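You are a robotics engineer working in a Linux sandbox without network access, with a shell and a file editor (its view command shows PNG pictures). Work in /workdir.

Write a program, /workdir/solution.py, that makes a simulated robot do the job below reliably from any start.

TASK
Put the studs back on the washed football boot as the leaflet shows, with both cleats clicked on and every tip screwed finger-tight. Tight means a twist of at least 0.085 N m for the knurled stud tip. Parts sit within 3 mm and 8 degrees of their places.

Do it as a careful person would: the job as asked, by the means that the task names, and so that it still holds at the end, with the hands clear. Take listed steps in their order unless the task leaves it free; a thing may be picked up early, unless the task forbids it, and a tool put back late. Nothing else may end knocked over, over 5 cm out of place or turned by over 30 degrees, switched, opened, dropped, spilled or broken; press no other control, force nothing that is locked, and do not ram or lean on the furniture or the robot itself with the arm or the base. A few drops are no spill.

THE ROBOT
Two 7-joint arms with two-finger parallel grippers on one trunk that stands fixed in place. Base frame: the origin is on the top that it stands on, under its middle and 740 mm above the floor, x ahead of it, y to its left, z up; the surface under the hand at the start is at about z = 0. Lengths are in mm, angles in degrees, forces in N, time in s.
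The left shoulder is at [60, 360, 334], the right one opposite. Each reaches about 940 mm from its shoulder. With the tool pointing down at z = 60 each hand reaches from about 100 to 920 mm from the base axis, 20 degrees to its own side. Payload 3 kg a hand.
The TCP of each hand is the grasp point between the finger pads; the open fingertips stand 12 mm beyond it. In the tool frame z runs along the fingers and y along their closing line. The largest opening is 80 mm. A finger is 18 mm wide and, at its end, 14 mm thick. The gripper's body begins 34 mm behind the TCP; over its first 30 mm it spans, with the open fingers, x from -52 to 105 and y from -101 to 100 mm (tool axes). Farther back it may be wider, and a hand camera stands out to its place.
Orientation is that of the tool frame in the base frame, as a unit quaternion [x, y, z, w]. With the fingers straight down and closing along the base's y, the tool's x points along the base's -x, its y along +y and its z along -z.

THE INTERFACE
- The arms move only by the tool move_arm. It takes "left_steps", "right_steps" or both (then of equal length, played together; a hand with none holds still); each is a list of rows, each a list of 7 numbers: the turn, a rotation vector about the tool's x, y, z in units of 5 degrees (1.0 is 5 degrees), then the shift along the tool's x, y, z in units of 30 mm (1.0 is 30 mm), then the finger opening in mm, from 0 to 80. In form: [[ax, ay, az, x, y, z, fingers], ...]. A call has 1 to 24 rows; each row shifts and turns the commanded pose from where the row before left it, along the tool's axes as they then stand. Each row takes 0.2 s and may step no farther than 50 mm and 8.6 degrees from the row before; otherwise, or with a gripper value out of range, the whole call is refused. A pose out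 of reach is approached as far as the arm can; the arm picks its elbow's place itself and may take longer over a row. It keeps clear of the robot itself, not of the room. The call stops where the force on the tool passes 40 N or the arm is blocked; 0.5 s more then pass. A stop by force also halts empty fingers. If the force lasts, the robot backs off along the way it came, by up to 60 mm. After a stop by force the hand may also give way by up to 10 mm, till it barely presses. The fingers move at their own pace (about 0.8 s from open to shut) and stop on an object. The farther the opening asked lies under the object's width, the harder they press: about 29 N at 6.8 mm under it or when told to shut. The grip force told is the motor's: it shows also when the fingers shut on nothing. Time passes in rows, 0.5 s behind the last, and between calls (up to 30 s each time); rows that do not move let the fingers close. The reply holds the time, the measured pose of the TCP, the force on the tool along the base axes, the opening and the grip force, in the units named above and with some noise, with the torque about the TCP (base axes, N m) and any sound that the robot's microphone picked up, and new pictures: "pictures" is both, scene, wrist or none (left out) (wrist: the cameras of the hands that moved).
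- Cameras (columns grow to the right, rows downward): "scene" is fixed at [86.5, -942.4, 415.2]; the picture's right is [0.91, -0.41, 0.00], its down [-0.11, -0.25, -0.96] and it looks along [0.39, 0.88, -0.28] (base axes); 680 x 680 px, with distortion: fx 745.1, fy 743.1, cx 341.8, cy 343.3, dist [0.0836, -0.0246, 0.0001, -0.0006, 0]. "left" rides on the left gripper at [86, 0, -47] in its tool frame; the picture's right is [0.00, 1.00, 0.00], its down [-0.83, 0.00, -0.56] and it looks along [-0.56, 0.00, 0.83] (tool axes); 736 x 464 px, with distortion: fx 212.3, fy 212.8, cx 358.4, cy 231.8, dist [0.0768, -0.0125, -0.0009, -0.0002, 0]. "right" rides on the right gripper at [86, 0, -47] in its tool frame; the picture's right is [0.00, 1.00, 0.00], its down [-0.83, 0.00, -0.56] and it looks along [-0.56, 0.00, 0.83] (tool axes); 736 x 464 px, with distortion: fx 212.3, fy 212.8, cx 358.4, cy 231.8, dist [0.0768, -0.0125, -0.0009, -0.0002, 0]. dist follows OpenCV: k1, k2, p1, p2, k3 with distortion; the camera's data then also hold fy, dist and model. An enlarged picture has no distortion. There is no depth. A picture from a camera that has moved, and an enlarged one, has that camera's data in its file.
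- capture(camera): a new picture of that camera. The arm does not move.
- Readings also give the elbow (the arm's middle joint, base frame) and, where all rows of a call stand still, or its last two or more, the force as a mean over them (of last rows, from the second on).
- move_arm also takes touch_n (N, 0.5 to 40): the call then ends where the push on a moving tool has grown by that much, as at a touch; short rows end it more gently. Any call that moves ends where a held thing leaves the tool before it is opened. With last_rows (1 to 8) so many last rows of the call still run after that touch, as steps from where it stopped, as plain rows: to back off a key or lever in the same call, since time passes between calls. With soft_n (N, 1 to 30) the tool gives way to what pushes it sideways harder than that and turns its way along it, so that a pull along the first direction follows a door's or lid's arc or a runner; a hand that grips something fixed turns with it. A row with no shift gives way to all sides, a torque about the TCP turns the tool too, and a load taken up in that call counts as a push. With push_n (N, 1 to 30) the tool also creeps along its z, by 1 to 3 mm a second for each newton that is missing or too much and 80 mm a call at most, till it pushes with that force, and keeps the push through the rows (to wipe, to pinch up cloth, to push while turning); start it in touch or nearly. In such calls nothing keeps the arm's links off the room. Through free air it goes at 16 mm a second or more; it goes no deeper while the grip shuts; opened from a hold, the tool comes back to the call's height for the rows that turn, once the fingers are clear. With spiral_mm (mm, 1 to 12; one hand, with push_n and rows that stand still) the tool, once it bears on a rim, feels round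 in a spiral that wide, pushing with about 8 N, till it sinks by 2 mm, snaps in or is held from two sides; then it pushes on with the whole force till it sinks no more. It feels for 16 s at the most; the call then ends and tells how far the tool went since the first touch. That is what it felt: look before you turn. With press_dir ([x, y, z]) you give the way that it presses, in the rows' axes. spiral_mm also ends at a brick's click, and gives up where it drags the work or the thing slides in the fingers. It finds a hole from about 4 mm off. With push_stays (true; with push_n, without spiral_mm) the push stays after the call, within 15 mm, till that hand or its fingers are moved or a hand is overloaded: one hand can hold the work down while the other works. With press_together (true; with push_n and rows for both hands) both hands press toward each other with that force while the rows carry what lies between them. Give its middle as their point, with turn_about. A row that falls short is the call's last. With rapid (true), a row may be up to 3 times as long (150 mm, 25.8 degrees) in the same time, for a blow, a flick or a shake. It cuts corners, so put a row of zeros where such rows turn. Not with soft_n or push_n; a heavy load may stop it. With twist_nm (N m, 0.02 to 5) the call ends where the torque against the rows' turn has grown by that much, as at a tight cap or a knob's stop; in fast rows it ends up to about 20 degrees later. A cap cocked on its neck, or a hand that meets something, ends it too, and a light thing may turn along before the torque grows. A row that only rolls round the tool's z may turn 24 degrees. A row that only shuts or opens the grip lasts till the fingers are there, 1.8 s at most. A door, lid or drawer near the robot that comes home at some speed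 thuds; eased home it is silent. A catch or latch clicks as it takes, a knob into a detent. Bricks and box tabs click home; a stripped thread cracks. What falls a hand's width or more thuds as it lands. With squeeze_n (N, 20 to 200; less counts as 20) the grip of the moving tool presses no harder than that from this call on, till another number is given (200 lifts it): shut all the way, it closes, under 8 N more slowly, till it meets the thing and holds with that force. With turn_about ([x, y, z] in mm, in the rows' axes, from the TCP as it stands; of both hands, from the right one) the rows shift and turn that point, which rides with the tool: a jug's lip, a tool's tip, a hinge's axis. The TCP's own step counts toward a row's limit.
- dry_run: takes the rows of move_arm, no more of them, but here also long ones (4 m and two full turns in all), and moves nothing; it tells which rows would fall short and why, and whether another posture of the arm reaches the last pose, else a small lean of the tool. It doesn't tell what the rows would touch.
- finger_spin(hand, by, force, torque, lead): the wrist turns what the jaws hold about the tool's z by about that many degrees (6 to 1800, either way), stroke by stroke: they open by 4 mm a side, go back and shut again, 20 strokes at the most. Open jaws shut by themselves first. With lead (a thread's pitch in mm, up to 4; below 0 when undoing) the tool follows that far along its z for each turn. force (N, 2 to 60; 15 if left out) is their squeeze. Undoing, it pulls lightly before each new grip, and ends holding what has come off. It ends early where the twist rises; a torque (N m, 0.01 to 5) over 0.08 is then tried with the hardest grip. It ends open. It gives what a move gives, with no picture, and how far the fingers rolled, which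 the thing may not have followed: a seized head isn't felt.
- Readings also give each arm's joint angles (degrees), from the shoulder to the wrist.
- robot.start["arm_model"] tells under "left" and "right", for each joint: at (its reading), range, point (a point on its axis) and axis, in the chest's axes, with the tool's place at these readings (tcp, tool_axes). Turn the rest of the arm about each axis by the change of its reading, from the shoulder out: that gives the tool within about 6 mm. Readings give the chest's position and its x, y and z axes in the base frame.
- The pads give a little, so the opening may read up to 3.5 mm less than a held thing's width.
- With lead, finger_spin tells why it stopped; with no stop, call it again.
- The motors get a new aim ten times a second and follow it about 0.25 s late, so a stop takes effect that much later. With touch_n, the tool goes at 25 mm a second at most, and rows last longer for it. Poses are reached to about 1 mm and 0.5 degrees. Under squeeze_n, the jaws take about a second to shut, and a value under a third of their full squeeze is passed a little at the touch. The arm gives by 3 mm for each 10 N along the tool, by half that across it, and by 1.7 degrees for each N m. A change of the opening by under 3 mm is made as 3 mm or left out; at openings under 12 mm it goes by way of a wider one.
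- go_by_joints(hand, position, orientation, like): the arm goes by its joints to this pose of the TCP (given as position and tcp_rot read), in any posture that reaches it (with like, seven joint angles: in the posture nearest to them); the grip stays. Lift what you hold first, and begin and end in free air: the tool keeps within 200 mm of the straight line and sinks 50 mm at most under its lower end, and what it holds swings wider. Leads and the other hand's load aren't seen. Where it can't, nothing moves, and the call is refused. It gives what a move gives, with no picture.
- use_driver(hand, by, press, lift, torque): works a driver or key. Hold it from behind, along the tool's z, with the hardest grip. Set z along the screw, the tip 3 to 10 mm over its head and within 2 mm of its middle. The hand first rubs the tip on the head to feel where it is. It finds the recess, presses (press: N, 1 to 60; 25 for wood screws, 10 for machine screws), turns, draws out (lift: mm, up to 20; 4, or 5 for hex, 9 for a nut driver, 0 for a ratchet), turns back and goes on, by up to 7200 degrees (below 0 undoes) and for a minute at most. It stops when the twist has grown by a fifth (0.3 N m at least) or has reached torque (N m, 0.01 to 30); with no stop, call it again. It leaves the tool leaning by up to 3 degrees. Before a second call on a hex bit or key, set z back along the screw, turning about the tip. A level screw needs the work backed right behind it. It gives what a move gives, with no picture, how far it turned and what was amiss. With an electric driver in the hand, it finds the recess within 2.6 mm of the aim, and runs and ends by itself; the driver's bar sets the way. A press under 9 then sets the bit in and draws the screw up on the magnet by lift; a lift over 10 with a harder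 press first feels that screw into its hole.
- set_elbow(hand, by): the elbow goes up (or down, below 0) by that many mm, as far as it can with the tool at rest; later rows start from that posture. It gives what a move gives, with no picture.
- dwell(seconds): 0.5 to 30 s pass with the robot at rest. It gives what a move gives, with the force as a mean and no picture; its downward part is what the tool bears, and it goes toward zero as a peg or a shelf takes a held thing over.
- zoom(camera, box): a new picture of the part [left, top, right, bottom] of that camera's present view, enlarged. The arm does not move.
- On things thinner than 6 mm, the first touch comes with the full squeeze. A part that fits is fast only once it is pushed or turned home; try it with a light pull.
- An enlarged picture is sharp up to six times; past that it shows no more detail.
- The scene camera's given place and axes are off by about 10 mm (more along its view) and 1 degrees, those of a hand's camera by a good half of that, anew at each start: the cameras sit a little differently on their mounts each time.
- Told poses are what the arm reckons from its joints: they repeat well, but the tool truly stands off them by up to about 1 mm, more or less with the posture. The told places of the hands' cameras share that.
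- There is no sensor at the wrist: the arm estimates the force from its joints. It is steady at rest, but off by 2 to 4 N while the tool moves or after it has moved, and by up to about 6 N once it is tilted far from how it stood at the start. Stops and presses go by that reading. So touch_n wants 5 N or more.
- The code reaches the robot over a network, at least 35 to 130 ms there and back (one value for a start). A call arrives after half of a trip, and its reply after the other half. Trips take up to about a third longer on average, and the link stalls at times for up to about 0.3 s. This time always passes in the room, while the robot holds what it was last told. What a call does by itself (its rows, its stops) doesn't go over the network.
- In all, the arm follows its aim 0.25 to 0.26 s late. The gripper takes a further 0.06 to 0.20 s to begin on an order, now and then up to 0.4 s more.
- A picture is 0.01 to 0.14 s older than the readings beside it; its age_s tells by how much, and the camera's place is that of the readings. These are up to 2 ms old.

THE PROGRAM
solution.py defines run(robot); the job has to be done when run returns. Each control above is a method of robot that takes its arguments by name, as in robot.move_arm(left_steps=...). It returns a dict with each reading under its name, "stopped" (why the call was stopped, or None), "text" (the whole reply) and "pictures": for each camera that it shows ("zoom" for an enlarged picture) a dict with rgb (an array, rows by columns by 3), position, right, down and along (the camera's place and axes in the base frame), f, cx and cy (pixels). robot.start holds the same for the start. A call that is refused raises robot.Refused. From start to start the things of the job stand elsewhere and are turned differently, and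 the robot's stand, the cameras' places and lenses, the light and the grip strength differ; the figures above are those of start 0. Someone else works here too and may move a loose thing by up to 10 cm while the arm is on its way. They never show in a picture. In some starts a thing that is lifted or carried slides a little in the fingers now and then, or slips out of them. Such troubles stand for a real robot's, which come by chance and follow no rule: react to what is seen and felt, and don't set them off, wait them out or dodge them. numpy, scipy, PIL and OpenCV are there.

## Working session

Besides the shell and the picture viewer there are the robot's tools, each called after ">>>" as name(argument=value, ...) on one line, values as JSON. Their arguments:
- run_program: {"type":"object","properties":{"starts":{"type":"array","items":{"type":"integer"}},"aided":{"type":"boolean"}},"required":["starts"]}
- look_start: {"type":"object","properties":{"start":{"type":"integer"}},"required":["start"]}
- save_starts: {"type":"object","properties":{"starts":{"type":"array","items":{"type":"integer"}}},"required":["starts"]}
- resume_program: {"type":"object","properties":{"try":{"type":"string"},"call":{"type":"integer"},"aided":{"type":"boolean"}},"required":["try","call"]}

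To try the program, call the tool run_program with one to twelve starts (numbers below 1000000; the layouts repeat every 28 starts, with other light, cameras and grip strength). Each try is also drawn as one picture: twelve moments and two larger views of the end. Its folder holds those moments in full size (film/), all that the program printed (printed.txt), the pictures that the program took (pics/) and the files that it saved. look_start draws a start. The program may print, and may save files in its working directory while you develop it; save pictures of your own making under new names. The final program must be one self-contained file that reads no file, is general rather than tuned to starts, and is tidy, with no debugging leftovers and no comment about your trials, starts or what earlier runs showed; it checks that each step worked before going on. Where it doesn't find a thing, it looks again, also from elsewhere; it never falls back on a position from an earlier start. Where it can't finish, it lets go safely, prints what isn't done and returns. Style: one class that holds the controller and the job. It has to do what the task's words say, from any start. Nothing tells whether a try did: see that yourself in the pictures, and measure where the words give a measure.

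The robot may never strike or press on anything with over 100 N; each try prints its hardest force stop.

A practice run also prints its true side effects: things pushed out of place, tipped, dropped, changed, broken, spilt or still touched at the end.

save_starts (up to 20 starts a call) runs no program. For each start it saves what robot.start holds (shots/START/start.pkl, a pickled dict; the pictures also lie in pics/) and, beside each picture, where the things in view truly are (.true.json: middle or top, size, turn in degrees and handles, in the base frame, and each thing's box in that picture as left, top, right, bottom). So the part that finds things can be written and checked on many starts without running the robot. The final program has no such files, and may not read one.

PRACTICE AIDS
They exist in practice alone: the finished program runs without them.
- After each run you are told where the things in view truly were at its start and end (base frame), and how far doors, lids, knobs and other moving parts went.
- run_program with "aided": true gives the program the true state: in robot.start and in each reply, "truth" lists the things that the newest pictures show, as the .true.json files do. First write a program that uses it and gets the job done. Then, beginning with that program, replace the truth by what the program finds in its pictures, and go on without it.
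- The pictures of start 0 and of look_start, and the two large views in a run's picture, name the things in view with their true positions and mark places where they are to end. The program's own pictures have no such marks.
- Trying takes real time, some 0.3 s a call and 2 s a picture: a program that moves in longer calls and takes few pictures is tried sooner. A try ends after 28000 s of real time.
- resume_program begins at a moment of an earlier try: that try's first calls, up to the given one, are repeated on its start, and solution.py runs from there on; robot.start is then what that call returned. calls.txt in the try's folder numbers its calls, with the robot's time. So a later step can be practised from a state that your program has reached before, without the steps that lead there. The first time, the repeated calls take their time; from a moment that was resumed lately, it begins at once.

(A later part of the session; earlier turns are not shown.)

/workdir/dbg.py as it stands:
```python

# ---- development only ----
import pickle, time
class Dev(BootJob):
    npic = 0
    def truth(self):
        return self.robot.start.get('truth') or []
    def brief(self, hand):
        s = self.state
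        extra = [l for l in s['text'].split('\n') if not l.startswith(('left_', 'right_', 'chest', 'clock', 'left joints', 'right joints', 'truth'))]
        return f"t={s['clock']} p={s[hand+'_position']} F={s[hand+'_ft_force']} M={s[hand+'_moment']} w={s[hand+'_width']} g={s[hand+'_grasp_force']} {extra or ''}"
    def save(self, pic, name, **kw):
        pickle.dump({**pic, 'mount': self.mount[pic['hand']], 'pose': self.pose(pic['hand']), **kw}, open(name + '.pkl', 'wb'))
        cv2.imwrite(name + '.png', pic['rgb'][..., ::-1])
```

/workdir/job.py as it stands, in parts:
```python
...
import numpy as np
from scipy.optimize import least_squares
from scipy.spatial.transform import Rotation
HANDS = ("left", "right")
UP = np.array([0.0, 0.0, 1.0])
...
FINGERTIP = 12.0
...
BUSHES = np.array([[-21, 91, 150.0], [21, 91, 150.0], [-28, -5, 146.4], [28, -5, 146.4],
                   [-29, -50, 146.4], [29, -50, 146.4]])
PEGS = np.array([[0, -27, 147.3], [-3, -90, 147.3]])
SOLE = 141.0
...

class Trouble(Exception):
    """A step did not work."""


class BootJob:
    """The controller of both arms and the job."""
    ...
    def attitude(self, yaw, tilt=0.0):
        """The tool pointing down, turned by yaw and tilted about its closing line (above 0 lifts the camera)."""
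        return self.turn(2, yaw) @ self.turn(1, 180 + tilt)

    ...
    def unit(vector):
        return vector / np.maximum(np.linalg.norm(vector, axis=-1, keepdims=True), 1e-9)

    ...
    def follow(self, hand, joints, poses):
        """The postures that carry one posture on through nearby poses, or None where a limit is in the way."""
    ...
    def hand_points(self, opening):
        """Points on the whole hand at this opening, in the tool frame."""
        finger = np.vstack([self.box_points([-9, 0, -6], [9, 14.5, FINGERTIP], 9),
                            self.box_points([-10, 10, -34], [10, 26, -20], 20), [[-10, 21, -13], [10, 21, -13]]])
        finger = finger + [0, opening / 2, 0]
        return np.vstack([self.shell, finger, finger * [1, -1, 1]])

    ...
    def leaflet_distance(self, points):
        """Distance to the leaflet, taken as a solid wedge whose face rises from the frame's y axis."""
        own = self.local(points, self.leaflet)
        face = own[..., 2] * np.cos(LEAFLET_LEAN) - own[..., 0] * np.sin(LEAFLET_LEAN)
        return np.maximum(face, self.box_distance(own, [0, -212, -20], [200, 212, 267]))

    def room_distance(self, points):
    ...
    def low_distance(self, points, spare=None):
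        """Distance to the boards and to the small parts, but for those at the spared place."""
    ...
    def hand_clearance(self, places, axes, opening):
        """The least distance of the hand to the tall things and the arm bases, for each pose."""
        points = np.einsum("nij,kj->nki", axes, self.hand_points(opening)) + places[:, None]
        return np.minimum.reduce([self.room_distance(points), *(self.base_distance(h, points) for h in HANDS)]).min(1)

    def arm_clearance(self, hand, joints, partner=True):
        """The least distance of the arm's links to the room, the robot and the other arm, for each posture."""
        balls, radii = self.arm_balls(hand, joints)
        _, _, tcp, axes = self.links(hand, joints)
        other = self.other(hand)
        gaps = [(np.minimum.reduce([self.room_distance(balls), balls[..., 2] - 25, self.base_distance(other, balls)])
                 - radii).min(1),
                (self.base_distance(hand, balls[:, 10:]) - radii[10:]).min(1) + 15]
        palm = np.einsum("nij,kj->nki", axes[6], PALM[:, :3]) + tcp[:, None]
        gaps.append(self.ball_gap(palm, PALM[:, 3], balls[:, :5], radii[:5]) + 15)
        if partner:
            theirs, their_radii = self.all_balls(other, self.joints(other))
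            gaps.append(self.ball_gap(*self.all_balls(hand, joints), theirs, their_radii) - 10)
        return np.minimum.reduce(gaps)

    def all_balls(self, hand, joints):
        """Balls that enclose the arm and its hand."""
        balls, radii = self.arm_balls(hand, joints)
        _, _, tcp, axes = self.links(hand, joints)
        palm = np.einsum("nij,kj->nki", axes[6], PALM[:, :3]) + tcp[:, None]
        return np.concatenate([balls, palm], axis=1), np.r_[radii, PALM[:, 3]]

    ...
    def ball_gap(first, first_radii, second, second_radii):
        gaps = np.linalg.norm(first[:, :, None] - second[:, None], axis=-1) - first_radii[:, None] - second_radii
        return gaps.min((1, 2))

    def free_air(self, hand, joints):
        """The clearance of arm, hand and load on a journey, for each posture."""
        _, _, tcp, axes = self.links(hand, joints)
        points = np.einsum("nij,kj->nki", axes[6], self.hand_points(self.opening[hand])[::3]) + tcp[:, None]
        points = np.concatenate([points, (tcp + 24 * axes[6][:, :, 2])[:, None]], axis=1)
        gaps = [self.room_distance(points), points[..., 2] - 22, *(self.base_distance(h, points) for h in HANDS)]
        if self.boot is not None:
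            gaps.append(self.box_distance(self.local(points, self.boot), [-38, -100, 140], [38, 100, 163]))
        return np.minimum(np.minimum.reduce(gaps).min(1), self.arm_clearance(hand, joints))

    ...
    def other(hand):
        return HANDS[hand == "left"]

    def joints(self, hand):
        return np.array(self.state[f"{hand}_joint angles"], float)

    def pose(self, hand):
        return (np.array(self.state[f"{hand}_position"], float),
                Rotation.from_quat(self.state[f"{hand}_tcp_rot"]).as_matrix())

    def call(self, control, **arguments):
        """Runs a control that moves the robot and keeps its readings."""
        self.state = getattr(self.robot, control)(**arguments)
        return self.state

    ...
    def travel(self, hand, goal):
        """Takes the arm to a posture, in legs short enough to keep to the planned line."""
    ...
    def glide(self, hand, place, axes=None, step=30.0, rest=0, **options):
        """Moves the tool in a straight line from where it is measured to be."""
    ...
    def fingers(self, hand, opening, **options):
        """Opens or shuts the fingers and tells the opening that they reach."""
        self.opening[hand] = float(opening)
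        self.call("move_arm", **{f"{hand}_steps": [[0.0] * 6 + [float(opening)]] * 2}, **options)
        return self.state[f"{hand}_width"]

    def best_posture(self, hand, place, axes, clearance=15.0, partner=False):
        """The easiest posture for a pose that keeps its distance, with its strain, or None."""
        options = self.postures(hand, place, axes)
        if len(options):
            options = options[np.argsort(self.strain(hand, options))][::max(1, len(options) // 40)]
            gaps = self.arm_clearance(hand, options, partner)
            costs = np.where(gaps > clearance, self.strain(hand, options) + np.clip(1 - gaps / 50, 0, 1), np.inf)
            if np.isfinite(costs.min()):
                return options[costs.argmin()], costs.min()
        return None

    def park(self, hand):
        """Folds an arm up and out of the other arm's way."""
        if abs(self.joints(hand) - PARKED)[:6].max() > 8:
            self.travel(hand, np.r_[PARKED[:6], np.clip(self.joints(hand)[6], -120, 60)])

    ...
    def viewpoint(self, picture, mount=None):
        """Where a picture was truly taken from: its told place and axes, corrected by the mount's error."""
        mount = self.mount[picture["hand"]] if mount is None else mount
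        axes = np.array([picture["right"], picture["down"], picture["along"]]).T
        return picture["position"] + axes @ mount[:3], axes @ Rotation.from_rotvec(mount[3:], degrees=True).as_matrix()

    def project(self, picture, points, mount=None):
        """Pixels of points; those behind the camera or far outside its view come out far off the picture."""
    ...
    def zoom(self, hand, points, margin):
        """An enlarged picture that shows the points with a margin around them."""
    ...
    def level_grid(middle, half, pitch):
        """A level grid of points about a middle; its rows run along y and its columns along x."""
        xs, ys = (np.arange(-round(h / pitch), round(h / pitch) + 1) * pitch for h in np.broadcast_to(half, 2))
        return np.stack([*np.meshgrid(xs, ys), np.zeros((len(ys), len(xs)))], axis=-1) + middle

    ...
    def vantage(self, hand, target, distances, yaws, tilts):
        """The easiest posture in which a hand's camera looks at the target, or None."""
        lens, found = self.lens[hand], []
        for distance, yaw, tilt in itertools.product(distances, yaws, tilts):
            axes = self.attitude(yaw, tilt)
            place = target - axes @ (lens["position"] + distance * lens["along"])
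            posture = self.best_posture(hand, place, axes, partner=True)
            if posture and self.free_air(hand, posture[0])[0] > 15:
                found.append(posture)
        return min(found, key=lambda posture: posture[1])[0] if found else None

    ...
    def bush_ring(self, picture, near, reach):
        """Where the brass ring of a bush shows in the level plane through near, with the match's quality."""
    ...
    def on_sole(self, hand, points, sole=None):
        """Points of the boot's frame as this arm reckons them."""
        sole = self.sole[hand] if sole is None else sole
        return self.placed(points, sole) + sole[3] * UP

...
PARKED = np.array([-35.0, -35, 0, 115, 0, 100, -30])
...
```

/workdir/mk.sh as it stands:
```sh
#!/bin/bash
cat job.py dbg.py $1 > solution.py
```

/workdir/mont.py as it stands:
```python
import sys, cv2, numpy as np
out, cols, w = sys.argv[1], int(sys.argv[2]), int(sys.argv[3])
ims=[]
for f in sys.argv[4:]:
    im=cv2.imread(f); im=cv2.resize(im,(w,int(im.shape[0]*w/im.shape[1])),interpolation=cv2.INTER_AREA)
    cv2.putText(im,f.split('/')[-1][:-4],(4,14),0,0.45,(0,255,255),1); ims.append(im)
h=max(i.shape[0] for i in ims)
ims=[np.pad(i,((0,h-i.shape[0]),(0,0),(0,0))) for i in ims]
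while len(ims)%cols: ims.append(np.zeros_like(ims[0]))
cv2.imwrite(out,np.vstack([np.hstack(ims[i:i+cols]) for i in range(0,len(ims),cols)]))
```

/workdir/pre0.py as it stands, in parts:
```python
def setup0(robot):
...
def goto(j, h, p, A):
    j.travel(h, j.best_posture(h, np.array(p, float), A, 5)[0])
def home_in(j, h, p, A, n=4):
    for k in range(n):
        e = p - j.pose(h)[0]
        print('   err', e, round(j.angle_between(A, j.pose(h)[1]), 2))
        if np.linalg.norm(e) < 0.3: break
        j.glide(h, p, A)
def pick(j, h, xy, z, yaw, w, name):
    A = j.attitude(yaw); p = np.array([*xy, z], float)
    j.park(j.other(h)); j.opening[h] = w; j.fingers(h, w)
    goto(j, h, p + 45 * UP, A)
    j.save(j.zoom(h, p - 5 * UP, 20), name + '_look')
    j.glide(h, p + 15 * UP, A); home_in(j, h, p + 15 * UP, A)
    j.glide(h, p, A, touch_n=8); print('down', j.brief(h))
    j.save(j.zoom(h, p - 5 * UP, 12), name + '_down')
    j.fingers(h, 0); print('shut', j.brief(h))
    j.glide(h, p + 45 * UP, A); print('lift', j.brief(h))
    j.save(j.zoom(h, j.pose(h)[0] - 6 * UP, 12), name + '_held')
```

>>> run_program(starts=[0], aided=true)

```text
start 0: the program ran to its end; ended at 119 s after 90 calls; force stops 3, the hardest at 56 N; side effects: none; picture: runs/010_start0/film.png
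truly, at the start (base frame, mm): orange stud collar middle [228.0, 296.0, 21.0], turned -89.0 degrees; orange stud collar middle [229.0, 246.0, 21.0], turned -89.0 degrees; white stud collar middle [230.0, 197.0, 20.0], turned -89.0 degrees; white stud collar middle [231.0, 147.0, 20.0], turned -89.0 degrees; white stud collar middle [278.0, 298.0, 20.0], turned -89.0 degrees; white stud collar middle [279.0, 248.0, 20.0], turned -89.0 degrees; blue cleat middle [423.0, 10.0, 7.0], turned -38.0 degrees; blue cleat middle [212.0, 94.0, 7.0], turned 157.0 degrees; knurled stud tip middle [442.0, -40.0, 8.0], turned 111.0 degrees; knurled stud tip middle [209.0, -88.0, 8.0], turned 74.0 degrees; knurled stud tip middle [293.0, -284.0, 8.0], turned -156.0 degrees; knurled stud tip middle [364.0, 63.0, 8.0], turned -22.0 degrees; knurled stud tip middle [230.0, -172.0, 8.0], turned 124.0 degrees; knurled stud tip middle [250.0, -392.0, 8.0], turned 78.0 degrees; boot leaflet middle [644.0, -278.0, 133.0], turned -85.0 degrees
truly, at the end (base frame, mm): orange stud collar middle [228.0, 296.0, 21.0], turned -89.0 degrees; orange stud collar middle [267.0, 38.0, 149.0], turned -126.0 degrees; white stud collar middle [230.0, 197.0, 20.0], turned -89.0 degrees; white stud collar middle [231.0, 147.0, 20.0], turned -89.0 degrees; white stud collar middle [278.0, 298.0, 20.0], turned -89.0 degrees; white stud collar middle [279.0, 248.0, 20.0], turned -89.0 degrees; blue cleat middle [429.0, 10.0, 7.0], turned -39.0 degrees; blue cleat middle [212.0, 94.0, 7.0], turned 157.0 degrees; knurled stud tip middle [346.0, 247.0, 9.0], turned -73.0 degrees; knurled stud tip middle [209.0, -88.0, 8.0], turned 74.0 degrees; knurled stud tip middle [293.0, -284.0, 8.0], turned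 -156.0 degrees; knurled stud tip middle [364.0, 63.0, 8.0], turned -22.0 degrees; knurled stud tip middle [230.0, -172.0, 8.0], turned 124.0 degrees; knurled stud tip middle [250.0, -392.0, 8.0], turned 78.0 degrees; football boot middle [290.0, -53.0, 96.0], turned -89.0 degrees; peg board middle [255.0, 222.0, 10.0], turned -89.0 degrees
-0.21, -0.1, -0.02] w=31.6 g=0.2 ['stops so far: 3, the hardest at 56 N']
shut t=59.6 p=[229.4, 245.5, 30.6] F=[-1.3, 2.3, 1.1] M=[-0.21, -0.11, -0.02] w=16.6 g=28.6 ['stops so far: 3, the hardest at 56 N']
lift t=60.6 p=[228.7, 246.0, 75.4] F=[1.7, -1.0, 1.0] M=[0.16, 0.21, 0.01] w=16.6 g=29.1 ['stops so far: 3, the hardest at 56 N']
   err [-0.08 -0.14 -0.1 ] 0.11
touch t=64.8 p=[267.9, 41.1, 166.9] F=[0.2, 0.5, 0.6] M=[-0.05, 0.08, 0.06] w=16.6 g=29.3 ['stops so far: 3, the hardest at 56 N', "stopped in row 4 (right hand): the force on the tool changed by as much as was asked; the commanded pose now lies on the row's line, as far along as the tool got"]
t=66.5 p=[267.9, 41.1, 166.8] F=[0.2, 0.6, 0.5] M=[-0.06, 0.09, 0.07] w=26.6 g=0.1 ['stops so far: 3, the hardest at 56 N']
   err [ 0.  -0.2 -0.4] 0.36
   err [ 0.2 -0.3 -0.3] 0.47
   err [ 0.1 -0.3 -0.4] 0.36
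   err [-0.5  1.2  0.7] 0.5
down t=82.6 p=[441.6, -39.6, 20.1] F=[0.2, 0.7, 0.0] M=[0.0, 0.04, 0.07] w=30.2 g=0.1 ['stops so far: 3, the hardest at 56 N']
shut t=84.0 p=[441.5, -39.6, 19.7] F=[0.3, 0.9, -0.1] M=[-0.05, 0.1, 0.11] w=12.4 g=29.1 ['stops so far: 3, the hardest at 56 N']
lift t=85.0 p=[442.1, -39.5, 64.7] F=[-0.9, 0.5, 0.3] M=[-0.01, -0.26, -0.01] w=12.4 g=29.1 ['stops so far: 3, the hardest at 56 N']
   err [-0.38 -0.27 -0.1 ] 0.36
   err [-0.28 -0.07 -0.1 ] 0.36
   err [ 0.32 -0.07  0.  ] 0.34
   err [ 0.22 -0.07  0.1 ] 0.34
touch t=93.3 p=[269.1, 41.2, 171.3] F=[0.2, 0.3, 0.2] M=[-0.06, 0.0, -0.11] w=12.8 g=29.4 ['stops so far: 3, the hardest at 56 N', "stopped in row 5 (left hand): the force on the tool changed by as much as was asked; the commanded pose now lies on the row's line, as far along as the tool got"]
spin t=113.4 p=[269.2, 41.9, 168.2] F=[0.5, 0.9, 0.3] M=[0.04, -0.1, 0.03] w=0.0 g=22.8 ['heard: thud', 'stops so far: 3, the hardest at 56 N', 'fingers rolled: 190.0', 'strokes: 2', 'stopped: the grip shut on nothing'] [ 49.2 -10.9   8.  159.4   3.2  31.3 -15.8]
spin t=115.6 p=[269.2, 41.9, 168.2] F=[0.5, 0.9, 0.3] M=[0.03, -0.09, 0.06] w=0.0 g=23.0 ['stops so far: 3, the hardest at 56 N', 'fingers rolled: 0.0', 'strokes: 0', 'stopped: the jaws are shut, and hold nothing'] [ 49.2 -10.9   8.  159.4   3.2  31.3 -15.8]
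spin t=117.7 p=[269.2, 41.9, 168.2] F=[0.5, 1.0, 0.3] M=[-0.01, -0.11, 0.06] w=0.0 g=22.7 ['stops so far: 3, the hardest at 56 N', 'fingers rolled: 0.0', 'strokes: 0', 'stopped: the jaws are shut, and hold nothing'] [ 49.2 -10.9   8.  159.4   3.2  31.3 -15.8]
```

```bash
cd /workdir/runs/010_start0; cut -c1-260 printed.txt | head -22; python3 ../../mont.py ../../v/a.png 4 400 cleat_look.png cleat_down.png cleat_held.png cleat_over.png orange_look.png orange_held.png orange_over.png orange_touch.png orange_done.png tip_look.png tip_down.png tip_held.png tip_over.png tip_touch.png tip_spin0.png tip_done.png
```

```text
   err [-2.3  0.5 -3.2] 2.72
   err [-3.6  1.4 -4.4] 2.47
   err [-5.2 -0.2 -2.6] 1.13
   err [-3.8 -0.3 -1.5] 1.75
down t=18.6 p=[429.7, 12.2, 24.7] F=[0.8, 0.3, 0.1] M=[0.01, -0.1, -0.04] w=29.6 g=0.1 ['stops so far: 2, the hardest at 56 N', "stopped in row 1 (left hand): the force on the tool changed by as much as was asked; the commanded pose now lies on the row's line,
shut t=20.1 p=[429.6, 11.7, 26.1] F=[-0.2, 0.7, 5.0] M=[0.06, 0.01, -0.04] w=0.0 g=22.0 ['stops so far: 2, the hardest at 56 N']
lift t=21.1 p=[428.2, 12.6, 54.1] F=[19.7, 0.1, -9.0] M=[0.19, 0.4, -0.19] w=0.0 g=21.9 ['stops so far: 2, the hardest at 56 N']
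   err [-0.51  0.17  0.3 ] 0.43
   err [-0.01 -0.03  0.4 ] 0.15
   err [ 0.39  0.77 -0.2 ] 0.36
   err [ 0.09 -0.03  0.1 ] 0.19
touch t=30.2 p=[289.8, -76.0, 161.5] F=[-0.5, -0.7, 1.5] M=[0.05, -0.06, -0.01] w=0.0 g=23.2 ['stops so far: 2, the hardest at 56 N', "stopped in row 5 (left hand): the force on the tool changed by as much as was asked; the commanded pose now lies on the row's
push t=32.1 p=[290.0, -76.3, 161.4] F=[-1.7, 1.2, 14.7] M=[0.07, 0.0, -0.03] w=0.0 g=22.5 ['stops so far: 2, the hardest at 56 N']
touch t=33.2 p=[290.0, -76.4, 161.6] F=[-0.6, 0.0, 0.6] M=[0.04, -0.24, -0.05] w=0.0 g=22.7 ['stops so far: 2, the hardest at 56 N', "stopped in row 2 (left hand): the force on the tool changed by as much as was asked; the commanded pose now lies on the row's 
push t=35.0 p=[290.1, -77.1, 161.5] F=[-3.1, 5.1, 22.3] M=[0.07, -0.04, -0.04] w=0.0 g=23.1 ['stops so far: 2, the hardest at 56 N']
t=36.6 p=[288.9, -77.0, 161.8] F=[0.1, 0.1, -0.4] M=[0.09, -0.05, -0.13] w=0.2 g=0.0 ['stops so far: 3, the hardest at 56 N', 'stopped in row 1 (left hand): the force on the tool passed its limit at 40 N (the readings are from after the stop); the commanded po
   err [-0.8  0.1 -0.1] 0.41
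   err [ 0.5 -1.2 -0.4] 0.3
   err [-0.1  0.3  0.6] 0.36
   err [ 0.9 -0.3 -0.1] 0.61
down t=57.9 p=[229.3, 245.5, 30.6] F=[-1.3, 2.2, 1.0] M=[-0.21, -0.1, -0.02] w=31.6 g=0.2 ['stops so far: 3, the hardest at 56 N']
shut t=59.6 p=[229.4, 245.5, 30.6] F=[-1.3, 2.3, 1.1] M=[-0.21, -0.11, -0.02] w=16.6 g=28.6 ['stops so far: 3, the hardest at 56 N']
```

View /workdir/v/a.png

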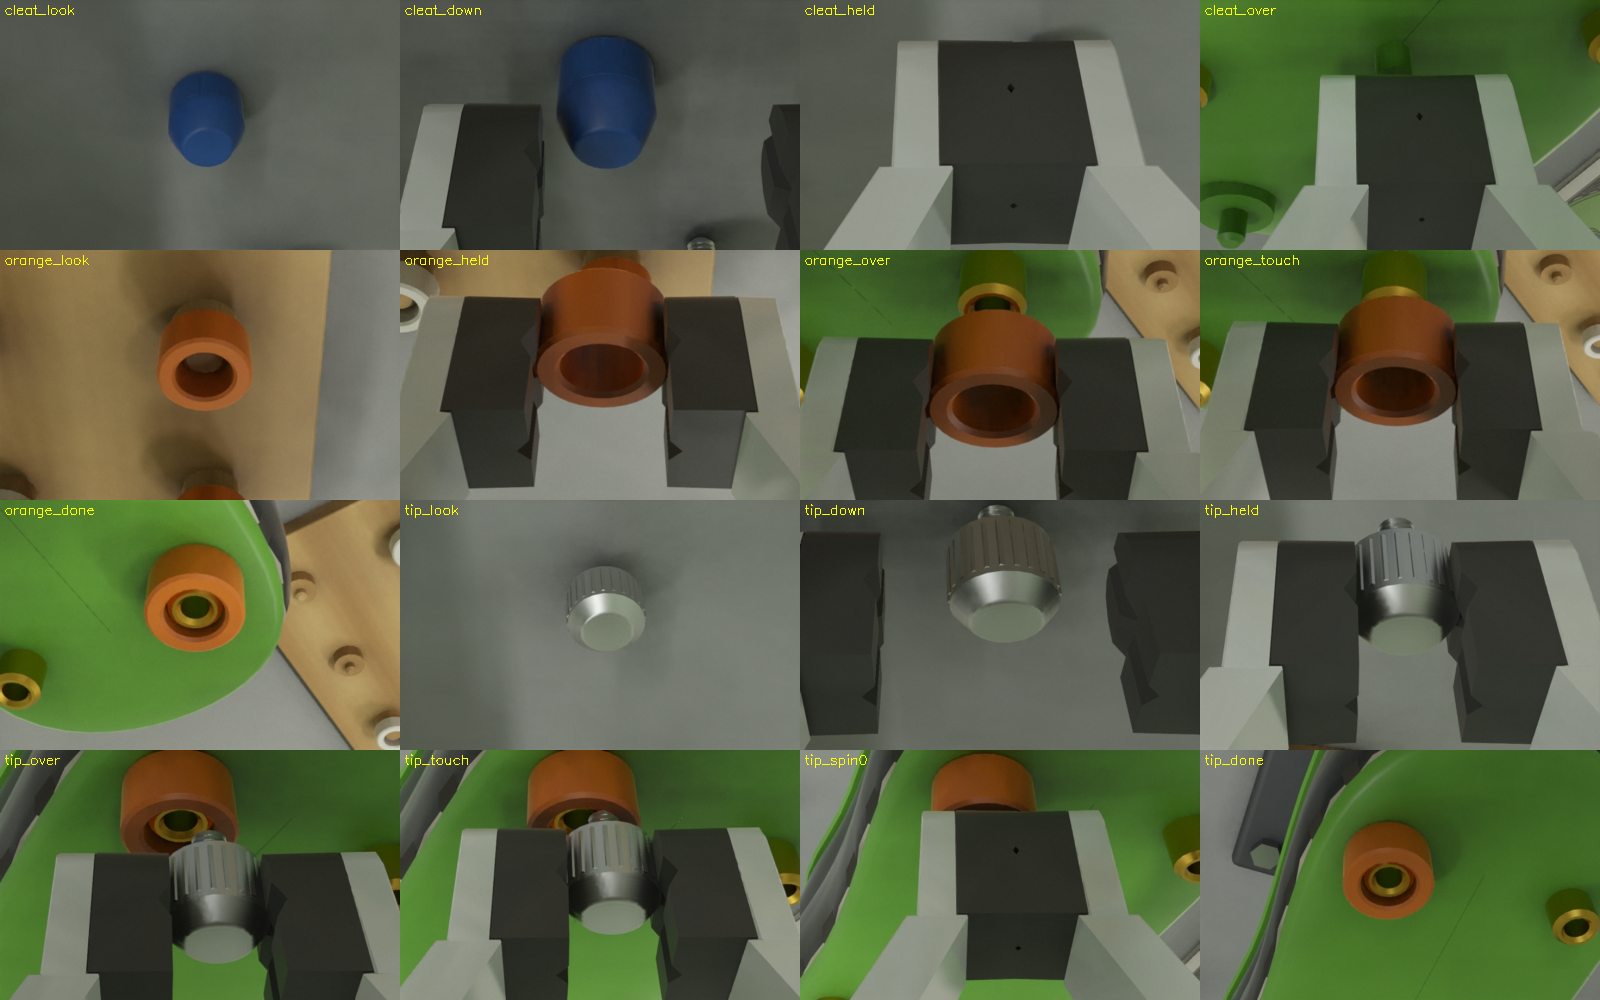

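```bash
cd /workdir
python3 - <<'EOF'
s=open('job.py').read()
a=s.index("\n\nLEAFLET_LEAN")
s=s[:a]+'''
    # ------------------------------------------------------------------ outlines of the turned parts

    def outline(self, picture, profile, middle, axis, jaws=None):
        """Pixels and normals of the edges that a turned part shows; jaws (place, axes, opening) may hide some."""
        eye = self.viewpoint(picture)[0] - middle
        height = eye @ axis
        toward = self.unit(eye - height * axis + 1e-6 * np.cross(axis, [0.6, 0.8, 0]))
        frame = np.array([toward, np.cross(axis, toward), axis])
        eye = frame @ eye
        points, tangents = [], []
        for radius, level in profile[profile[:, 0] > 0]:
            angles = np.linspace(0, 2 * np.pi, int(7 * radius), endpoint=False)
            points.append(np.c_[radius * np.cos(angles), radius * np.sin(angles), np.full(len(angles), level)])
            tangents.append(np.c_[-np.sin(angles), np.cos(angles), 0 * angles])
        for (r0, h0), (r1, h1) in zip(profile, profile[1:]):
            cosine = (r0 + (r1 - r0) * (eye[2] - h0) / (h1 - h0)) / max(eye[0], 1e-6) if h1 > h0 else 2
            for sine in np.sqrt(1 - cosine ** 2) * np.array([1, -1]) if abs(cosine) < 1 else ():
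                ends = np.array([[r0 * cosine, r0 * sine, h0], [r1 * cosine, r1 * sine, h1]])
                points.append(np.linspace(*ends, int((h1 - h0) / 0.9) + 2)[1:-1])
                tangents.append(np.tile(self.unit(ends[1] - ends[0]), (len(points[-1]), 1)))
        points, tangents = np.vstack(points), np.vstack(tangents)
        sight = points[:, None] + self.unit(eye - points)[:, None] * np.arange(0.4, 20, 0.5)[:, None]
        cells = np.clip(np.stack([sight[..., 2] + 10, np.hypot(sight[..., 0], sight[..., 1])]) * 20, 0, 399).astype(int)
        section = cv2.fillPoly(np.zeros((400, 400), np.uint8), [np.round((profile + [0, 10]) * 20).astype(np.int32)], 1)
        hidden = cv2.erode(section, np.ones((3, 3)))[cells[0], cells[1]].any(1)
        if jaws is not None:
            x, y, z = np.moveaxis((sight @ frame + middle - jaws[0]) @ jaws[1], -1, 0)
            hidden |= ((abs(x) < 10) & (z < FINGERTIP + 0.7) & (abs(y) > jaws[2] / 2 - 0.9) & (abs(y) < jaws[2] / 2 + 16)).any(1)
        points, tangents = points[~hidden] @ frame + middle, tangents[~hidden] @ frame
        pixels = self.project(picture, points)
        return pixels, self.unit(self.project(picture, points + 0.1 * tangents) - pixels)[:, ::-1] * [1, -1]

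    @staticmethod
    def slopes(picture, blur):
        """Colour gradients across and down a picture, as shares of the brightness."""
        smooth = np.log(cv2.GaussianBlur(picture["rgb"].astype(np.float32), (0, 0), blur) + 20)
        return [cv2.Sobel(smooth, cv2.CV_32F, dx, 1 - dx) * blur / 8 for dx in (1, 0)]

    @staticmethod
    def edge_strength(across, down, normals):
        """From 0 to 1, how well gradients bear out edges with these normals."""
        with_normal = np.linalg.norm(across * normals[..., :1] + down * normals[..., 1:], axis=-1)
        with_edge = np.linalg.norm(across * normals[..., 1:] - down * normals[..., :1], axis=-1)
        clear = np.maximum(with_normal - with_edge, 0)
        return clear / (clear + 0.04)

    def outline_score(self, slopes, pixels, normals):
        if len(pixels) < 10:
            return 0.0
        across, down = (cv2.remap(slope, pixels[None].astype(np.float32), None, cv2.INTER_CUBIC)[0] for slope in slopes)
        return float(self.edge_strength(across, down, normals).mean())
'''+s[a:]
open('job.py','w').write(s)
EOF
cat > off.py <<'EOF'
import pickle, cv2, numpy as np, importlib, glob, time
from job import *
np.set_printoptions(suppress=True, precision=2, linewidth=160)
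L=lambda f:pickle.load(open(f,'rb'))
class R: Refused=RuntimeError
def mkjob(s=0):
    r=R(); r.start=L(f'/workdir/shots/{s}/start.pkl'); return BootJob(r)
def draw(pic,pix,col=(0,255,255),im=None,gain=1.5):
    if im is None: im=np.clip(pic['rgb'][...,::-1]*gain,0,255).astype('uint8').copy()
    for p in pix: cv2.circle(im,tuple(np.round(p*4).astype(int)),4,col,-1,cv2.LINE_AA,2)
    return im
def crop(im,c,h=150,size=300):
    M=np.array([[size/2/h,0,size/2-c[0]*size/2/h],[0,size/2/h,size/2-c[1]*size/2/h]]); return cv2.warpAffine(im,M,(size,size))
def sheet(ims,cols,f='v/a.png'):
    ims=list(ims)
    while len(ims)%cols: ims.append(np.zeros_like(ims[0]))
    cv2.imwrite(f,np.vstack([np.hstack(ims[i:i+cols]) for i in range(0,len(ims),cols)]))
EOF
cat > dims.py <<'EOF'
from off import *
from scipy.optimize import minimize
j=mkjob(); D='runs/010_start0/'
def fit(names,mk,d0,c0,sd):
    pics=[L(D+n+'.pkl') for n in names]; j.mount[pics[0]['hand']]=pics[0]['mount']
    v=np.r_[np.tile(c0,len(pics)),d0]; n=3*len(pics)
    for blur in (4,2.5,1.5):
        S=[j.slopes(p,blur) for p in pics]
        def f(v):
            C=v[:n].reshape(-1,3)
            return -np.mean([j.outline_score(s,*j.outline(p,mk(v[n:]),c,UP)) for p,s,c in zip(pics,S,C)])+0.004*((C[:,2]-c0[2])**2).sum()+0.002*(((v[n:]-d0)/sd)**2).sum()
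        for rep in range(2):
            r=minimize(f,v,method='Nelder-Mead',options=dict(initial_simplex=np.vstack([v,v+np.eye(len(v))*0.12*blur]),maxfev=1500,xatol=.01,fatol=1e-4)); v=r.x
    print(names,v[:n],v[n:],r.fun)
    return [crop(draw(p,j.outline(p,mk(v[n:]),c,UP)[0]),j.project(p,c),h=1.0*p['f']/np.linalg.norm(c-p['position'])*13,size=400) for p,c in zip(pics,v[:n].reshape(-1,3))]
tip=lambda d:np.array([[0,0],[d[0],0],[d[0],d[1]],[d[2],d[1]],[d[2],d[3]],[d[4],16.5],[0,16.5]])-[0,8]
cleat=lambda d:np.array([[0,0],[d[0],0],[d[0],d[1]],[d[2],d[3]],[d[4],14],[0,14]])-[0,7]
col=lambda d:np.array([[d[0],0],[d[1],0],[d[1],10-d[2]],[d[1]-d[2],10],[d[0]+d[3],10],[d[0],10-d[3]]])-[0,5]
ims=fit(['tip_look','tip_down'],tip,np.array([2.5,5,6.8,13.5,4]),[442,-40,8],1)+fit(['cleat_look'],cleat,np.array([7,7,4.5,13,3.7]),[423,10,7],1)+fit(['orange_look'],col,np.array([5.5,8.75,.6,.8]),[229,246,21],1)
sheet(ims,4)
EOF
python3 dims.py
```

```text
['tip_look', 'tip_down'] [442.13 -40.14   7.81 441.99 -39.92   7.69] [ 2.42  5.56  6.88 13.57  4.48] -0.532318533203308
['cleat_look'] [423.23  10.19   6.85] [ 6.82  7.58  4.67 13.3   4.07] -0.625363314647431
['orange_look'] [227.57 246.22  21.17] [5.98 9.12 2.12 1.13] -0.5752575247190586
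```

View /workdir/v/a.png

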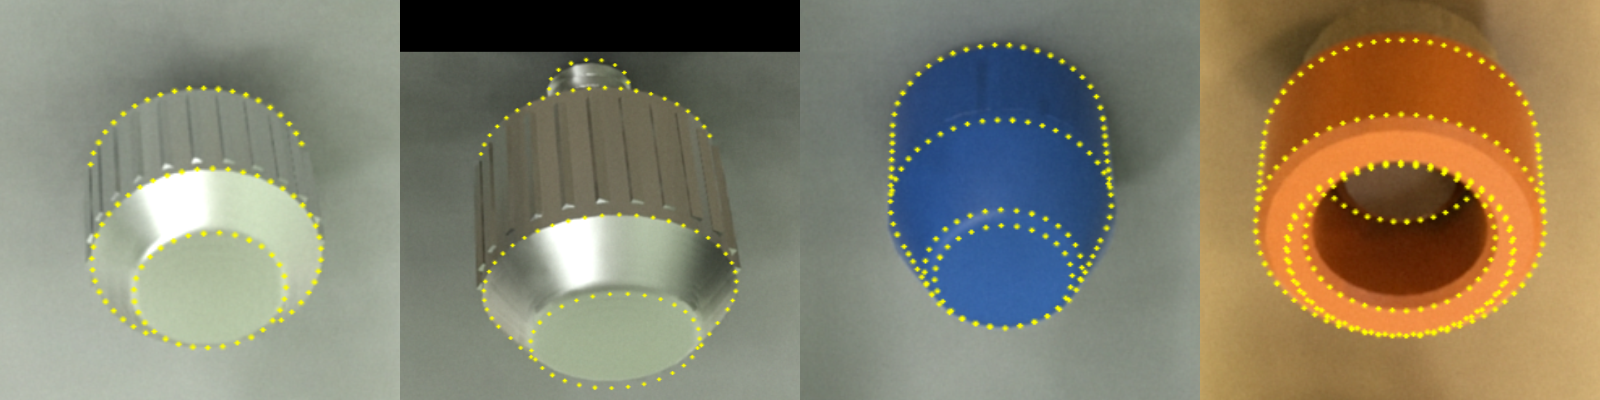

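```bash
cd /workdir; python3 - <<'EOF'
s=open('job.py').read()
a=s.index("    # ------------------------------------------------------------------ outlines"); b=s.index("\n\nLEAFLET_LEAN")
s=s[:a]+'''    # ------------------------------------------------------------------ outlines of the turned parts

    def outline(self, picture, part, jaws=None):
        """Points (from its middle) and tangents of the edges that a part shows; jaws may hide some of them."""
        profile, middle, axis = SHAPES[part["kind"]]["profile"], part["at"], part["axis"]
        eye = self.viewpoint(picture)[0] - middle
        toward = self.unit(eye - (eye @ axis) * axis + 1e-6 * np.cross(axis, [0.6, 0.8, 0]))
        frame = np.array([toward, np.cross(axis, toward), axis])
        eye = frame @ eye
        points, tangents = [], []
        for radius, level in profile[profile[:, 0] > 0]:
            angles = np.linspace(0, 2 * np.pi, int(7 * radius), endpoint=False)
            points.append(np.c_[radius * np.cos(angles), radius * np.sin(angles), np.full(len(angles), level)])
            tangents.append(np.c_[-np.sin(angles), np.cos(angles), 0 * angles])
        for (r0, h0), (r1, h1) in zip(profile, profile[1:]):
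            cosine = (r0 + (r1 - r0) * (eye[2] - h0) / (h1 - h0)) / max(eye[0], 1e-6) if h1 > h0 else 2
            for sine in np.sqrt(1 - cosine ** 2) * np.array([1, -1]) if abs(cosine) < 1 else ():
                ends = np.array([[r0 * cosine, r0 * sine, h0], [r1 * cosine, r1 * sine, h1]])
                points.append(np.linspace(*ends, int((h1 - h0) / 0.9) + 2)[1:-1])
                tangents.append(np.tile(self.unit(ends[1] - ends[0]), (len(points[-1]), 1)))
        points, tangents = np.vstack(points), np.vstack(tangents)
        sight = points[:, None] + self.unit(eye - points)[:, None] * np.arange(0.4, 20, 0.5)[:, None]
        cells = np.clip(np.stack([sight[..., 2] + 10, np.hypot(sight[..., 0], sight[..., 1])]) * 20, 0, 399).astype(int)
        section = cv2.fillPoly(np.zeros((400, 400), np.uint8), [np.round((profile + [0, 10]) * 20).astype(np.int32)], 1)
        hidden = cv2.erode(section, np.ones((5, 5)))[cells[0], cells[1]].any(1)
        if jaws is not None:
            place, axes, opening = jaws
            x, y, z = np.moveaxis((sight @ frame + middle - place) @ axes, -1, 0)
            hidden |= ((abs(x) < 10) & (z < FINGERTIP + 0.7) & (abs(abs(y) - opening / 2 - 7) < 7.9)).any(1)
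        return points[~hidden] @ frame, tangents[~hidden] @ frame

    def edges_in(self, picture, points, tangents):
        """Pixels and normals of edge points."""
        pixels, ahead = self.project(picture, np.array([points, points + 0.1 * tangents]))
        return pixels, self.unit(ahead - pixels)[:, ::-1] * [1, -1]

    def scale_at(self, picture, point):
        """Pixels to the millimetre at a point."""
        place, axes = self.viewpoint(picture)
        return picture["f"] / max((point - place) @ axes[:, 2], 1.0)

    @staticmethod
    def resized(picture, factor):
        """A smaller copy of a picture without distortion."""
        rgb = cv2.resize(picture["rgb"], None, fx=factor, fy=factor, interpolation=cv2.INTER_AREA)
        return {**picture, "rgb": rgb, "f": picture["f"] * factor,
                **{key: (picture[key] + 0.5) * factor - 0.5 for key in ("cx", "cy")}}

    @staticmethod
    def slopes(picture, blur):
        """Colour gradients across and down a picture, as shares of the brightness."""
        smooth = np.log(cv2.GaussianBlur(picture["rgb"].astype(np.float32), (0, 0), blur) + 20)
        return [cv2.Sobel(smooth, cv2.CV_32F, dx, 1 - dx) * blur / 8 for dx in (1, 0)]

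    @staticmethod
    def edge_strength(across, down, normals):
        """From 0 to 1, how well gradients bear out edges with these normals."""
        with_normal = np.linalg.norm(across * normals[..., :1] + down * normals[..., 1:], axis=-1)
        with_edge = np.linalg.norm(across * normals[..., 1:] - down * normals[..., :1], axis=-1)
        clear = np.maximum(with_normal - with_edge, 0)
        return clear / (clear + 0.04)

    def search(self, pictures, guesses, reach, jaws=None):
        """Each guess moved, within reach on its level, to where its outline fits best; the best comes first."""
        shifts = self.level_grid([0, 0, 0], reach, 0.35).reshape(-1, 3)
        shifts = shifts[np.linalg.norm(shifts, axis=1) <= reach]
        scores = np.zeros((len(guesses), len(shifts)))
        for picture in pictures:
            picture = self.resized(picture, min(1.0, 3.5 / self.scale_at(picture, guesses[0]["at"])))
            across, down = self.slopes(picture, 1.1)
            maps = [self.edge_strength(across, down, np.array([np.cos(a), np.sin(a)])) for a in np.arange(12) * np.pi / 12]
            border = int(3.5 * (1.6 * reach + 20))
            maps = np.pad(np.array(maps, np.float32), [(0, 0), (border, border), (border, border)])
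            for guess, score in zip(guesses, scores):
                points, tangents = self.outline(picture, guess, jaws)
                pixels, normals = self.edges_in(picture, points + guess["at"], tangents)
                moved = self.project(picture, guess["at"] + shifts) - self.project(picture, guess["at"])
                span = int(abs(moved).max()) + 2
                total = np.zeros((2 * span + 1, 2 * span + 1), np.float32)
                bins = np.round(np.arctan2(normals[:, 1], normals[:, 0]) * 12 / np.pi).astype(int) % 12
                for (column, row), facing in zip(np.round(pixels).astype(int) + border - span, bins):
                    window = maps[facing, max(row, 0):row + len(total), max(column, 0):column + len(total)]
                    if window.shape == total.shape:
                        total += window
                columns, rows = np.round(moved).astype(int).T + span
                score += total[rows, columns] / max(len(pixels), 20) / len(pictures)
        found = [{**guess, "at": guess["at"] + shifts[score.argmax()], "fit": score.max()}
                 for guess, score in zip(guesses, scores)]
        return sorted(found, key=lambda part: -part["fit"])

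    def refine(self, pictures, part, play, hinge=None, jaws=None):
        """The part's pose fitted finely; play holds its likely shifts as rows, and it may turn about the hinge."""
        freedoms = 3 + (hinge is not None)
        values, sizes = np.zeros(freedoms), np.linalg.norm(play, axis=1)

        def posed(values):
            spin = Rotation.from_rotvec(np.zeros(3) if hinge is None else hinge * values[3] * 8, degrees=True)
            return part["at"] + values[:3] @ self.unit(play), spin.as_matrix()

        for blur in (0.3, 0.15):
            middle, spin = posed(values)
            views = []
            for picture in pictures:
                points, tangents = self.outline(picture, {**part, "at": middle, "axis": spin @ part["axis"]}, jaws)
                slopes = self.slopes(picture, max(0.9, blur * self.scale_at(picture, middle)))
                if len(points) > 10:
                    views.append((picture, slopes, points @ spin, tangents @ spin))

            def fit(values):
                middle, spin = posed(values)
                total = 0.0
                for picture, slopes, points, tangents in views:
                    pixels, normals = self.edges_in(picture, middle + points @ spin.T, tangents @ spin.T)
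                    across, down = (cv2.remap(slope, pixels[None].astype(np.float32), None, cv2.INTER_LINEAR)[0]
                                    for slope in slopes)
                    total += self.edge_strength(across, down, normals).mean() / len(pictures)
                return total

            simplex = np.vstack([values, values + 1.5 * blur * np.eye(freedoms)])
            values = minimize(lambda v: 0.01 * ((v[:3] / sizes) ** 2).sum() - fit(v), values, method="Nelder-Mead",
                              options={"initial_simplex": simplex, "xatol": 0.02, "fatol": 1e-3}).x
        middle, spin = posed(values)
        return {**part, "at": middle, "axis": spin @ part["axis"], "fit": fit(values)}

    # ------------------------------------------------------------------ ways in and out

    def way_out(self, place, axes, opening):
        """Places that lead the tool from a pose up and back along its fingers into free air, or None."""
        places = np.array([place] + [place + 8 * UP - back * axes[:, 2] for back in range(0, 200, 14)])
        gaps = self.hand_clearance(places, np.tile(axes, (len(places), 1, 1)), opening)
        free = np.flatnonzero(gaps[4:] > 28)
        return (places[:free[0] + 5], gaps[:free[0] + 5].min()) if len(free) else None

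    def access(self, hands, place, axes, opening, spare=None):
        """Plans for the hands that can bring the tool to a pose near the table or the boards without touching."""
        points = self.hand_points(opening) @ axes.T + place
        low = min(points[:len(self.shell), 2].min() - 1, *(self.low_distance(points + shift, spare).min() + 1
                                                           for shift in (0, 8 * UP, 8 * UP - 14 * axes[:, 2])))
        way = self.way_out(place, axes, opening) if low > 1.8 else None
        if way is None or way[1] < 5:
            return []
        plans = [self.reach(hand, way[0], axes) for hand in hands]
        return [{**plan, "opening": opening, "cost": plan["cost"] + 12 / way[1] + 2 / low} for plan in plans if plan]

    def reach(self, hand, places, axes):
        """The plan for an arm to come in along the places, which are listed from the inside out, or None."""
        posture = self.best_posture(hand, places[0], axes, clearance=8)
        chain = posture and self.follow(hand, posture[0], [(place, axes) for place in places[1:]])
        if chain is None or self.arm_clearance(hand, chain, PARKED).min() < 8:
            return None
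        return {"hand": hand, "places": places, "axes": axes, "door": chain[-1], "cost": posture[1]}

    def grip_place(self, part, axes):
        """Where the TCP goes so that the pads take the part's round body low down, but clear what it stands on."""
        shape = SHAPES[part["kind"]]
        corners = np.array([[x, 0, z] for x, z in ((-9, 10), (-7, FINGERTIP), (7, FINGERTIP), (9, 10))]) @ axes.T
        place = part["at"] + shape["grip"] * part["axis"] - 3 * axes[:, 2]
        lowest = self.underside(part) + (shape["fingertips"] if part["axis"][2] > 0.9 and axes[2, 2] < -0.99 else 1.3)
        place[2] = lowest - corners[:, 2].min()
        return place

    @staticmethod
    def underside(part):
        """The height of a part's lowest point."""
        radius, level = SHAPES[part["kind"]]["profile"].T
        upright = part["axis"][2]
        return part["at"][2] + (level * upright - radius * np.sqrt(max(1 - upright ** 2, 0))).min()
'''+s[b:]
s=s.replace("from scipy.optimize import least_squares","from scipy.optimize import least_squares, minimize")
s=s.replace("def arm_clearance(self, hand, joints, partner=True):","def arm_clearance(self, hand, joints, partner):")
s=s.replace("""        if partner:
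            theirs, their_radii = self.all_balls(other, self.joints(other))
            gaps.append(self.ball_gap(*self.all_balls(hand, joints), theirs, their_radii) - 10)
""","""        gaps.append(self.ball_gap(*self.all_balls(hand, joints), *self.all_balls(other, partner)) - 10)
""")
s=s.replace("min(1), self.arm_clearance(hand, joints))","min(1), self.arm_clearance(hand, joints, self.joints(self.other(hand))))")
s=s.replace("clearance=15.0, partner=False):","clearance=15.0):").replace("self.arm_clearance(hand, options, partner)","self.arm_clearance(hand, options, PARKED)").replace(", axes, partner=True)",", axes)")
s=s.replace('''

class Trouble''','''
# The parts: (radius, height) outlines about their middles, the height of the body that the pads take,
# and how far above a standing part's foot the fingertips stay.
SHAPES = {
    "cleat": {"profile": np.array([[0, -7], [6.9, -7], [6.9, 0.5], [4.1, 7], [0, 7]]), "grip": -3.0, "fingertips": 1.5},
    "orange": {"profile": np.array([[5.4, -5], [8.75, -5], [8.75, 4.2], [8, 5], [6.2, 5], [5.4, 4.2]]),
               "grip": 0.0, "fingertips": 2.0},
    "white": {"profile": np.array([[5.4, -3.5], [8.75, -3.5], [8.75, 2.7], [8, 3.5], [6.2, 3.5], [5.4, 2.7]]),
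              "grip": 0.0, "fingertips": 1.3},
    "tip": {"profile": np.array([[0, -8], [2.4, -8], [2.4, -2.5], [6.85, -2.5], [6.85, 5.5], [4.4, 8.3], [0, 8.3]]),
            "grip": 1.5, "fingertips": 6.8},
}


class Trouble''',1)
open('job.py','w').write(s)
EOF
python3 - <<'EOF'
s=open('pre0.py').read()
s=s[:s.index('def pick')]+'''
def pick(j, h, kind, at, name, axis=UP, tilts=(0,), yaws=range(0, 360, 15)):
    part = {'kind': kind, 'at': np.array(at, float), 'axis': np.array(axis, float)}
    w = 32 if kind in ('white', 'orange') else 28
    plans = [p for t in tilts for y in yaws for p in j.access([h], j.grip_place(part, j.attitude(y, t)), j.attitude(y, t), w, part['at'])]
    plan = min(plans, key=lambda p: p['cost']); A = plan['axes']
    j.park(j.other(h)); j.fingers(h, w); j.travel(h, plan['door'])
    if len(plan['places']) > 5: j.glide(h, plan['places'][4], A)
    pic = j.zoom(h, part['at'], 20); j.save(pic, name + '_look', part=part)
    f = j.refine([pic], j.search([pic], [part], 4)[0], np.diag([3, 3, 0.2])); print(name, 'seen', f['at'], round(f['fit'], 2), len(plans), round(plan['cost'], 2))
    p = j.grip_place(f, A)
    j.glide(h, p + 8 * UP, A); j.glide(h, p, A, touch_n=8)
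    j.fingers(h, 0); print('shut', j.brief(h))
    P, A1 = j.pose(h); rel = (f['at'] - P) @ A1; ax = f['axis'] @ A1; rel[1] = 0
    j.glide(h, p + 8 * UP, A); j.glide(h, plan['places'][-1], A)
    P, A1 = j.pose(h); g = {**f, 'at': P + A1 @ rel, 'axis': A1 @ ax}
    pic = j.zoom(h, g['at'], 12); j.save(pic, name + '_held', part=g, w=j.state[h + '_width'])
    g = j.refine([pic], g, (A1 * [2, 0.5, 0.7]).T, jaws=(P, A1, j.state[h + '_width']))
    print('held', rel, (g['at'] - P) @ A1, round(g['fit'], 2))
    return rel
def show(j, h, name):
    o = j.other(h)
    A = j.attitude(0); P = np.array([400., 0, 420]); goto(j, h, P + [0, 30 * (h == 'left') - 15, 0], j.attitude(90 if h == 'right' else -90) )
'''
open('pre0.py','w').write(s)
EOF
cat pre0.py > exp3.py; cat >> exp3.py <<'EOF'

def over(j, h, seat, rel, zmid, yaw):
    A = j.attitude(yaw); p = np.r_[seat[:2], zmid] - A @ rel
    goto(j, h, p + 45 * UP, A); j.glide(h, p + 30 * UP, A)
    return p, A
def rings(j, h, idx, name):
    pic = j.zoom(h, j.on_sole(h, BUSHES[idx]), 14); j.save(pic, name, sole=j.sole[h])
    for k in idx:
        r, q = j.bush_ring(pic, j.on_sole(h, BUSHES[k]), 5); print('  ring', k, r - j.on_sole(h, BUSHES[k]), round(q, 2))
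def side(j, h, rel, name):
    sc = {**pickle.load(open('/workdir/shots/0/start.pkl', 'rb'))['pictures']['scene'], 'hand': h}
    P = np.array([400., -330, 400]); d = P - sc['position']; a = np.degrees(np.arctan2(d[1], d[0]))
    for k, t in enumerate((0, 40)):
        goto(j, h, P, j.attitude(a, t))
        u = j.project(sc, P - 8 * UP, np.zeros(6)) + [18, 0]
        z = j.robot.zoom(camera='scene', box=[int(u[0] - 56), int(u[1] - 56), int(u[0] + 57), int(u[1] + 57)])['pictures']['zoom']
        j.save({**z, 'hand': h}, name + str(k))
def run(robot):
    j = setup0(robot)
    for h in HANDS: j.park(h)
    h = 'left'
    rel = pick(j, h, 'cleat', (423, 10, 7), 'cleat')
    side(j, h, rel, 'cleat_side')
    p, A = over(j, h, j.on_sole(h, PEGS[1]), rel, SOLE + 7, -30); rings(j, h, [2, 3, 4, 5], 'r1')
    j.glide(h, p + 10 * UP, A); home_in(j, h, p + 10 * UP, A, 2)
    j.glide(h, p - 3 * UP, A, touch_n=6, step=2); print('touch', p, j.brief(h))
    j.save(j.zoom(h, p, 20), 'cleat_touch')
    for f in (10, 18, 26):
        j.call('move_arm', left_steps=[[0] * 7] * 6, push_n=f); print('push', j.brief(h))
    j.glide(h, j.pose(h)[0] + 7 * UP); print('back', j.brief(h))
    j.fingers(h, 24); print(j.brief(h)); j.glide(h, p + 45 * UP, A)
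    j.save(j.zoom(h, p - 5 * UP, 20), 'cleat_done'); rings(j, h, [2, 3, 4, 5], 'r2')
    h = 'right'
    rel = pick(j, h, 'orange', (229, 246, 21), 'orange')
    side(j, h, rel, 'orange_side')
    p, A = over(j, h, j.on_sole(h, BUSHES[0]), rel, SOLE + 5, 60); rings(j, h, [0, 1], 'r3')
    j.glide(h, p + 13 * UP, A); home_in(j, h, p + 13 * UP, A, 2)
    j.glide(h, p - 4 * UP, A, touch_n=6, step=2); print('touch', p, j.brief(h))
    j.fingers(h, 26); j.glide(h, p + 45 * UP, A)
    j.save(j.zoom(h, p - 5 * UP, 20), 'orange_done')
    h = 'left'
    rel = pick(j, h, 'tip', (442, -40, 8), 'tip')
    side(j, h, rel, 'tip_side')
    p, A = over(j, h, j.on_sole(h, BUSHES[0]), rel, 151 + 8, -60); rings(j, h, [0, 1], 'r4')
    j.glide(h, p + 3 * UP, A); home_in(j, h, p + 3 * UP, A, 2)
    j.glide(h, p - 8 * UP, A, touch_n=6, step=2); print('touch', p, j.brief(h))
    j.save(j.zoom(h, p - 12 * UP, 20), 'tip_touch')
    for k in range(3):
        j.call('finger_spin', hand=h, by=720, lead=0.8, force=15, torque=0.12); print('spin', j.brief(h), j.joints(h))
        j.save(j.zoom(h, p - 12 * UP, 20), 'tip_spin%d' % k)
    j.glide(h, p + 45 * UP)
    j.save(j.zoom(h, p - 15 * UP, 20), 'tip_done')
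EOF
sed -i "s/'right joints', 'truth'))\]/'right joints', 'truth', 'stops so far'))]; extra = [l[:150].split('; the commanded')[0] for l in extra]/" dbg.py
./mk.sh exp3.py
```

```text
(no output)
```

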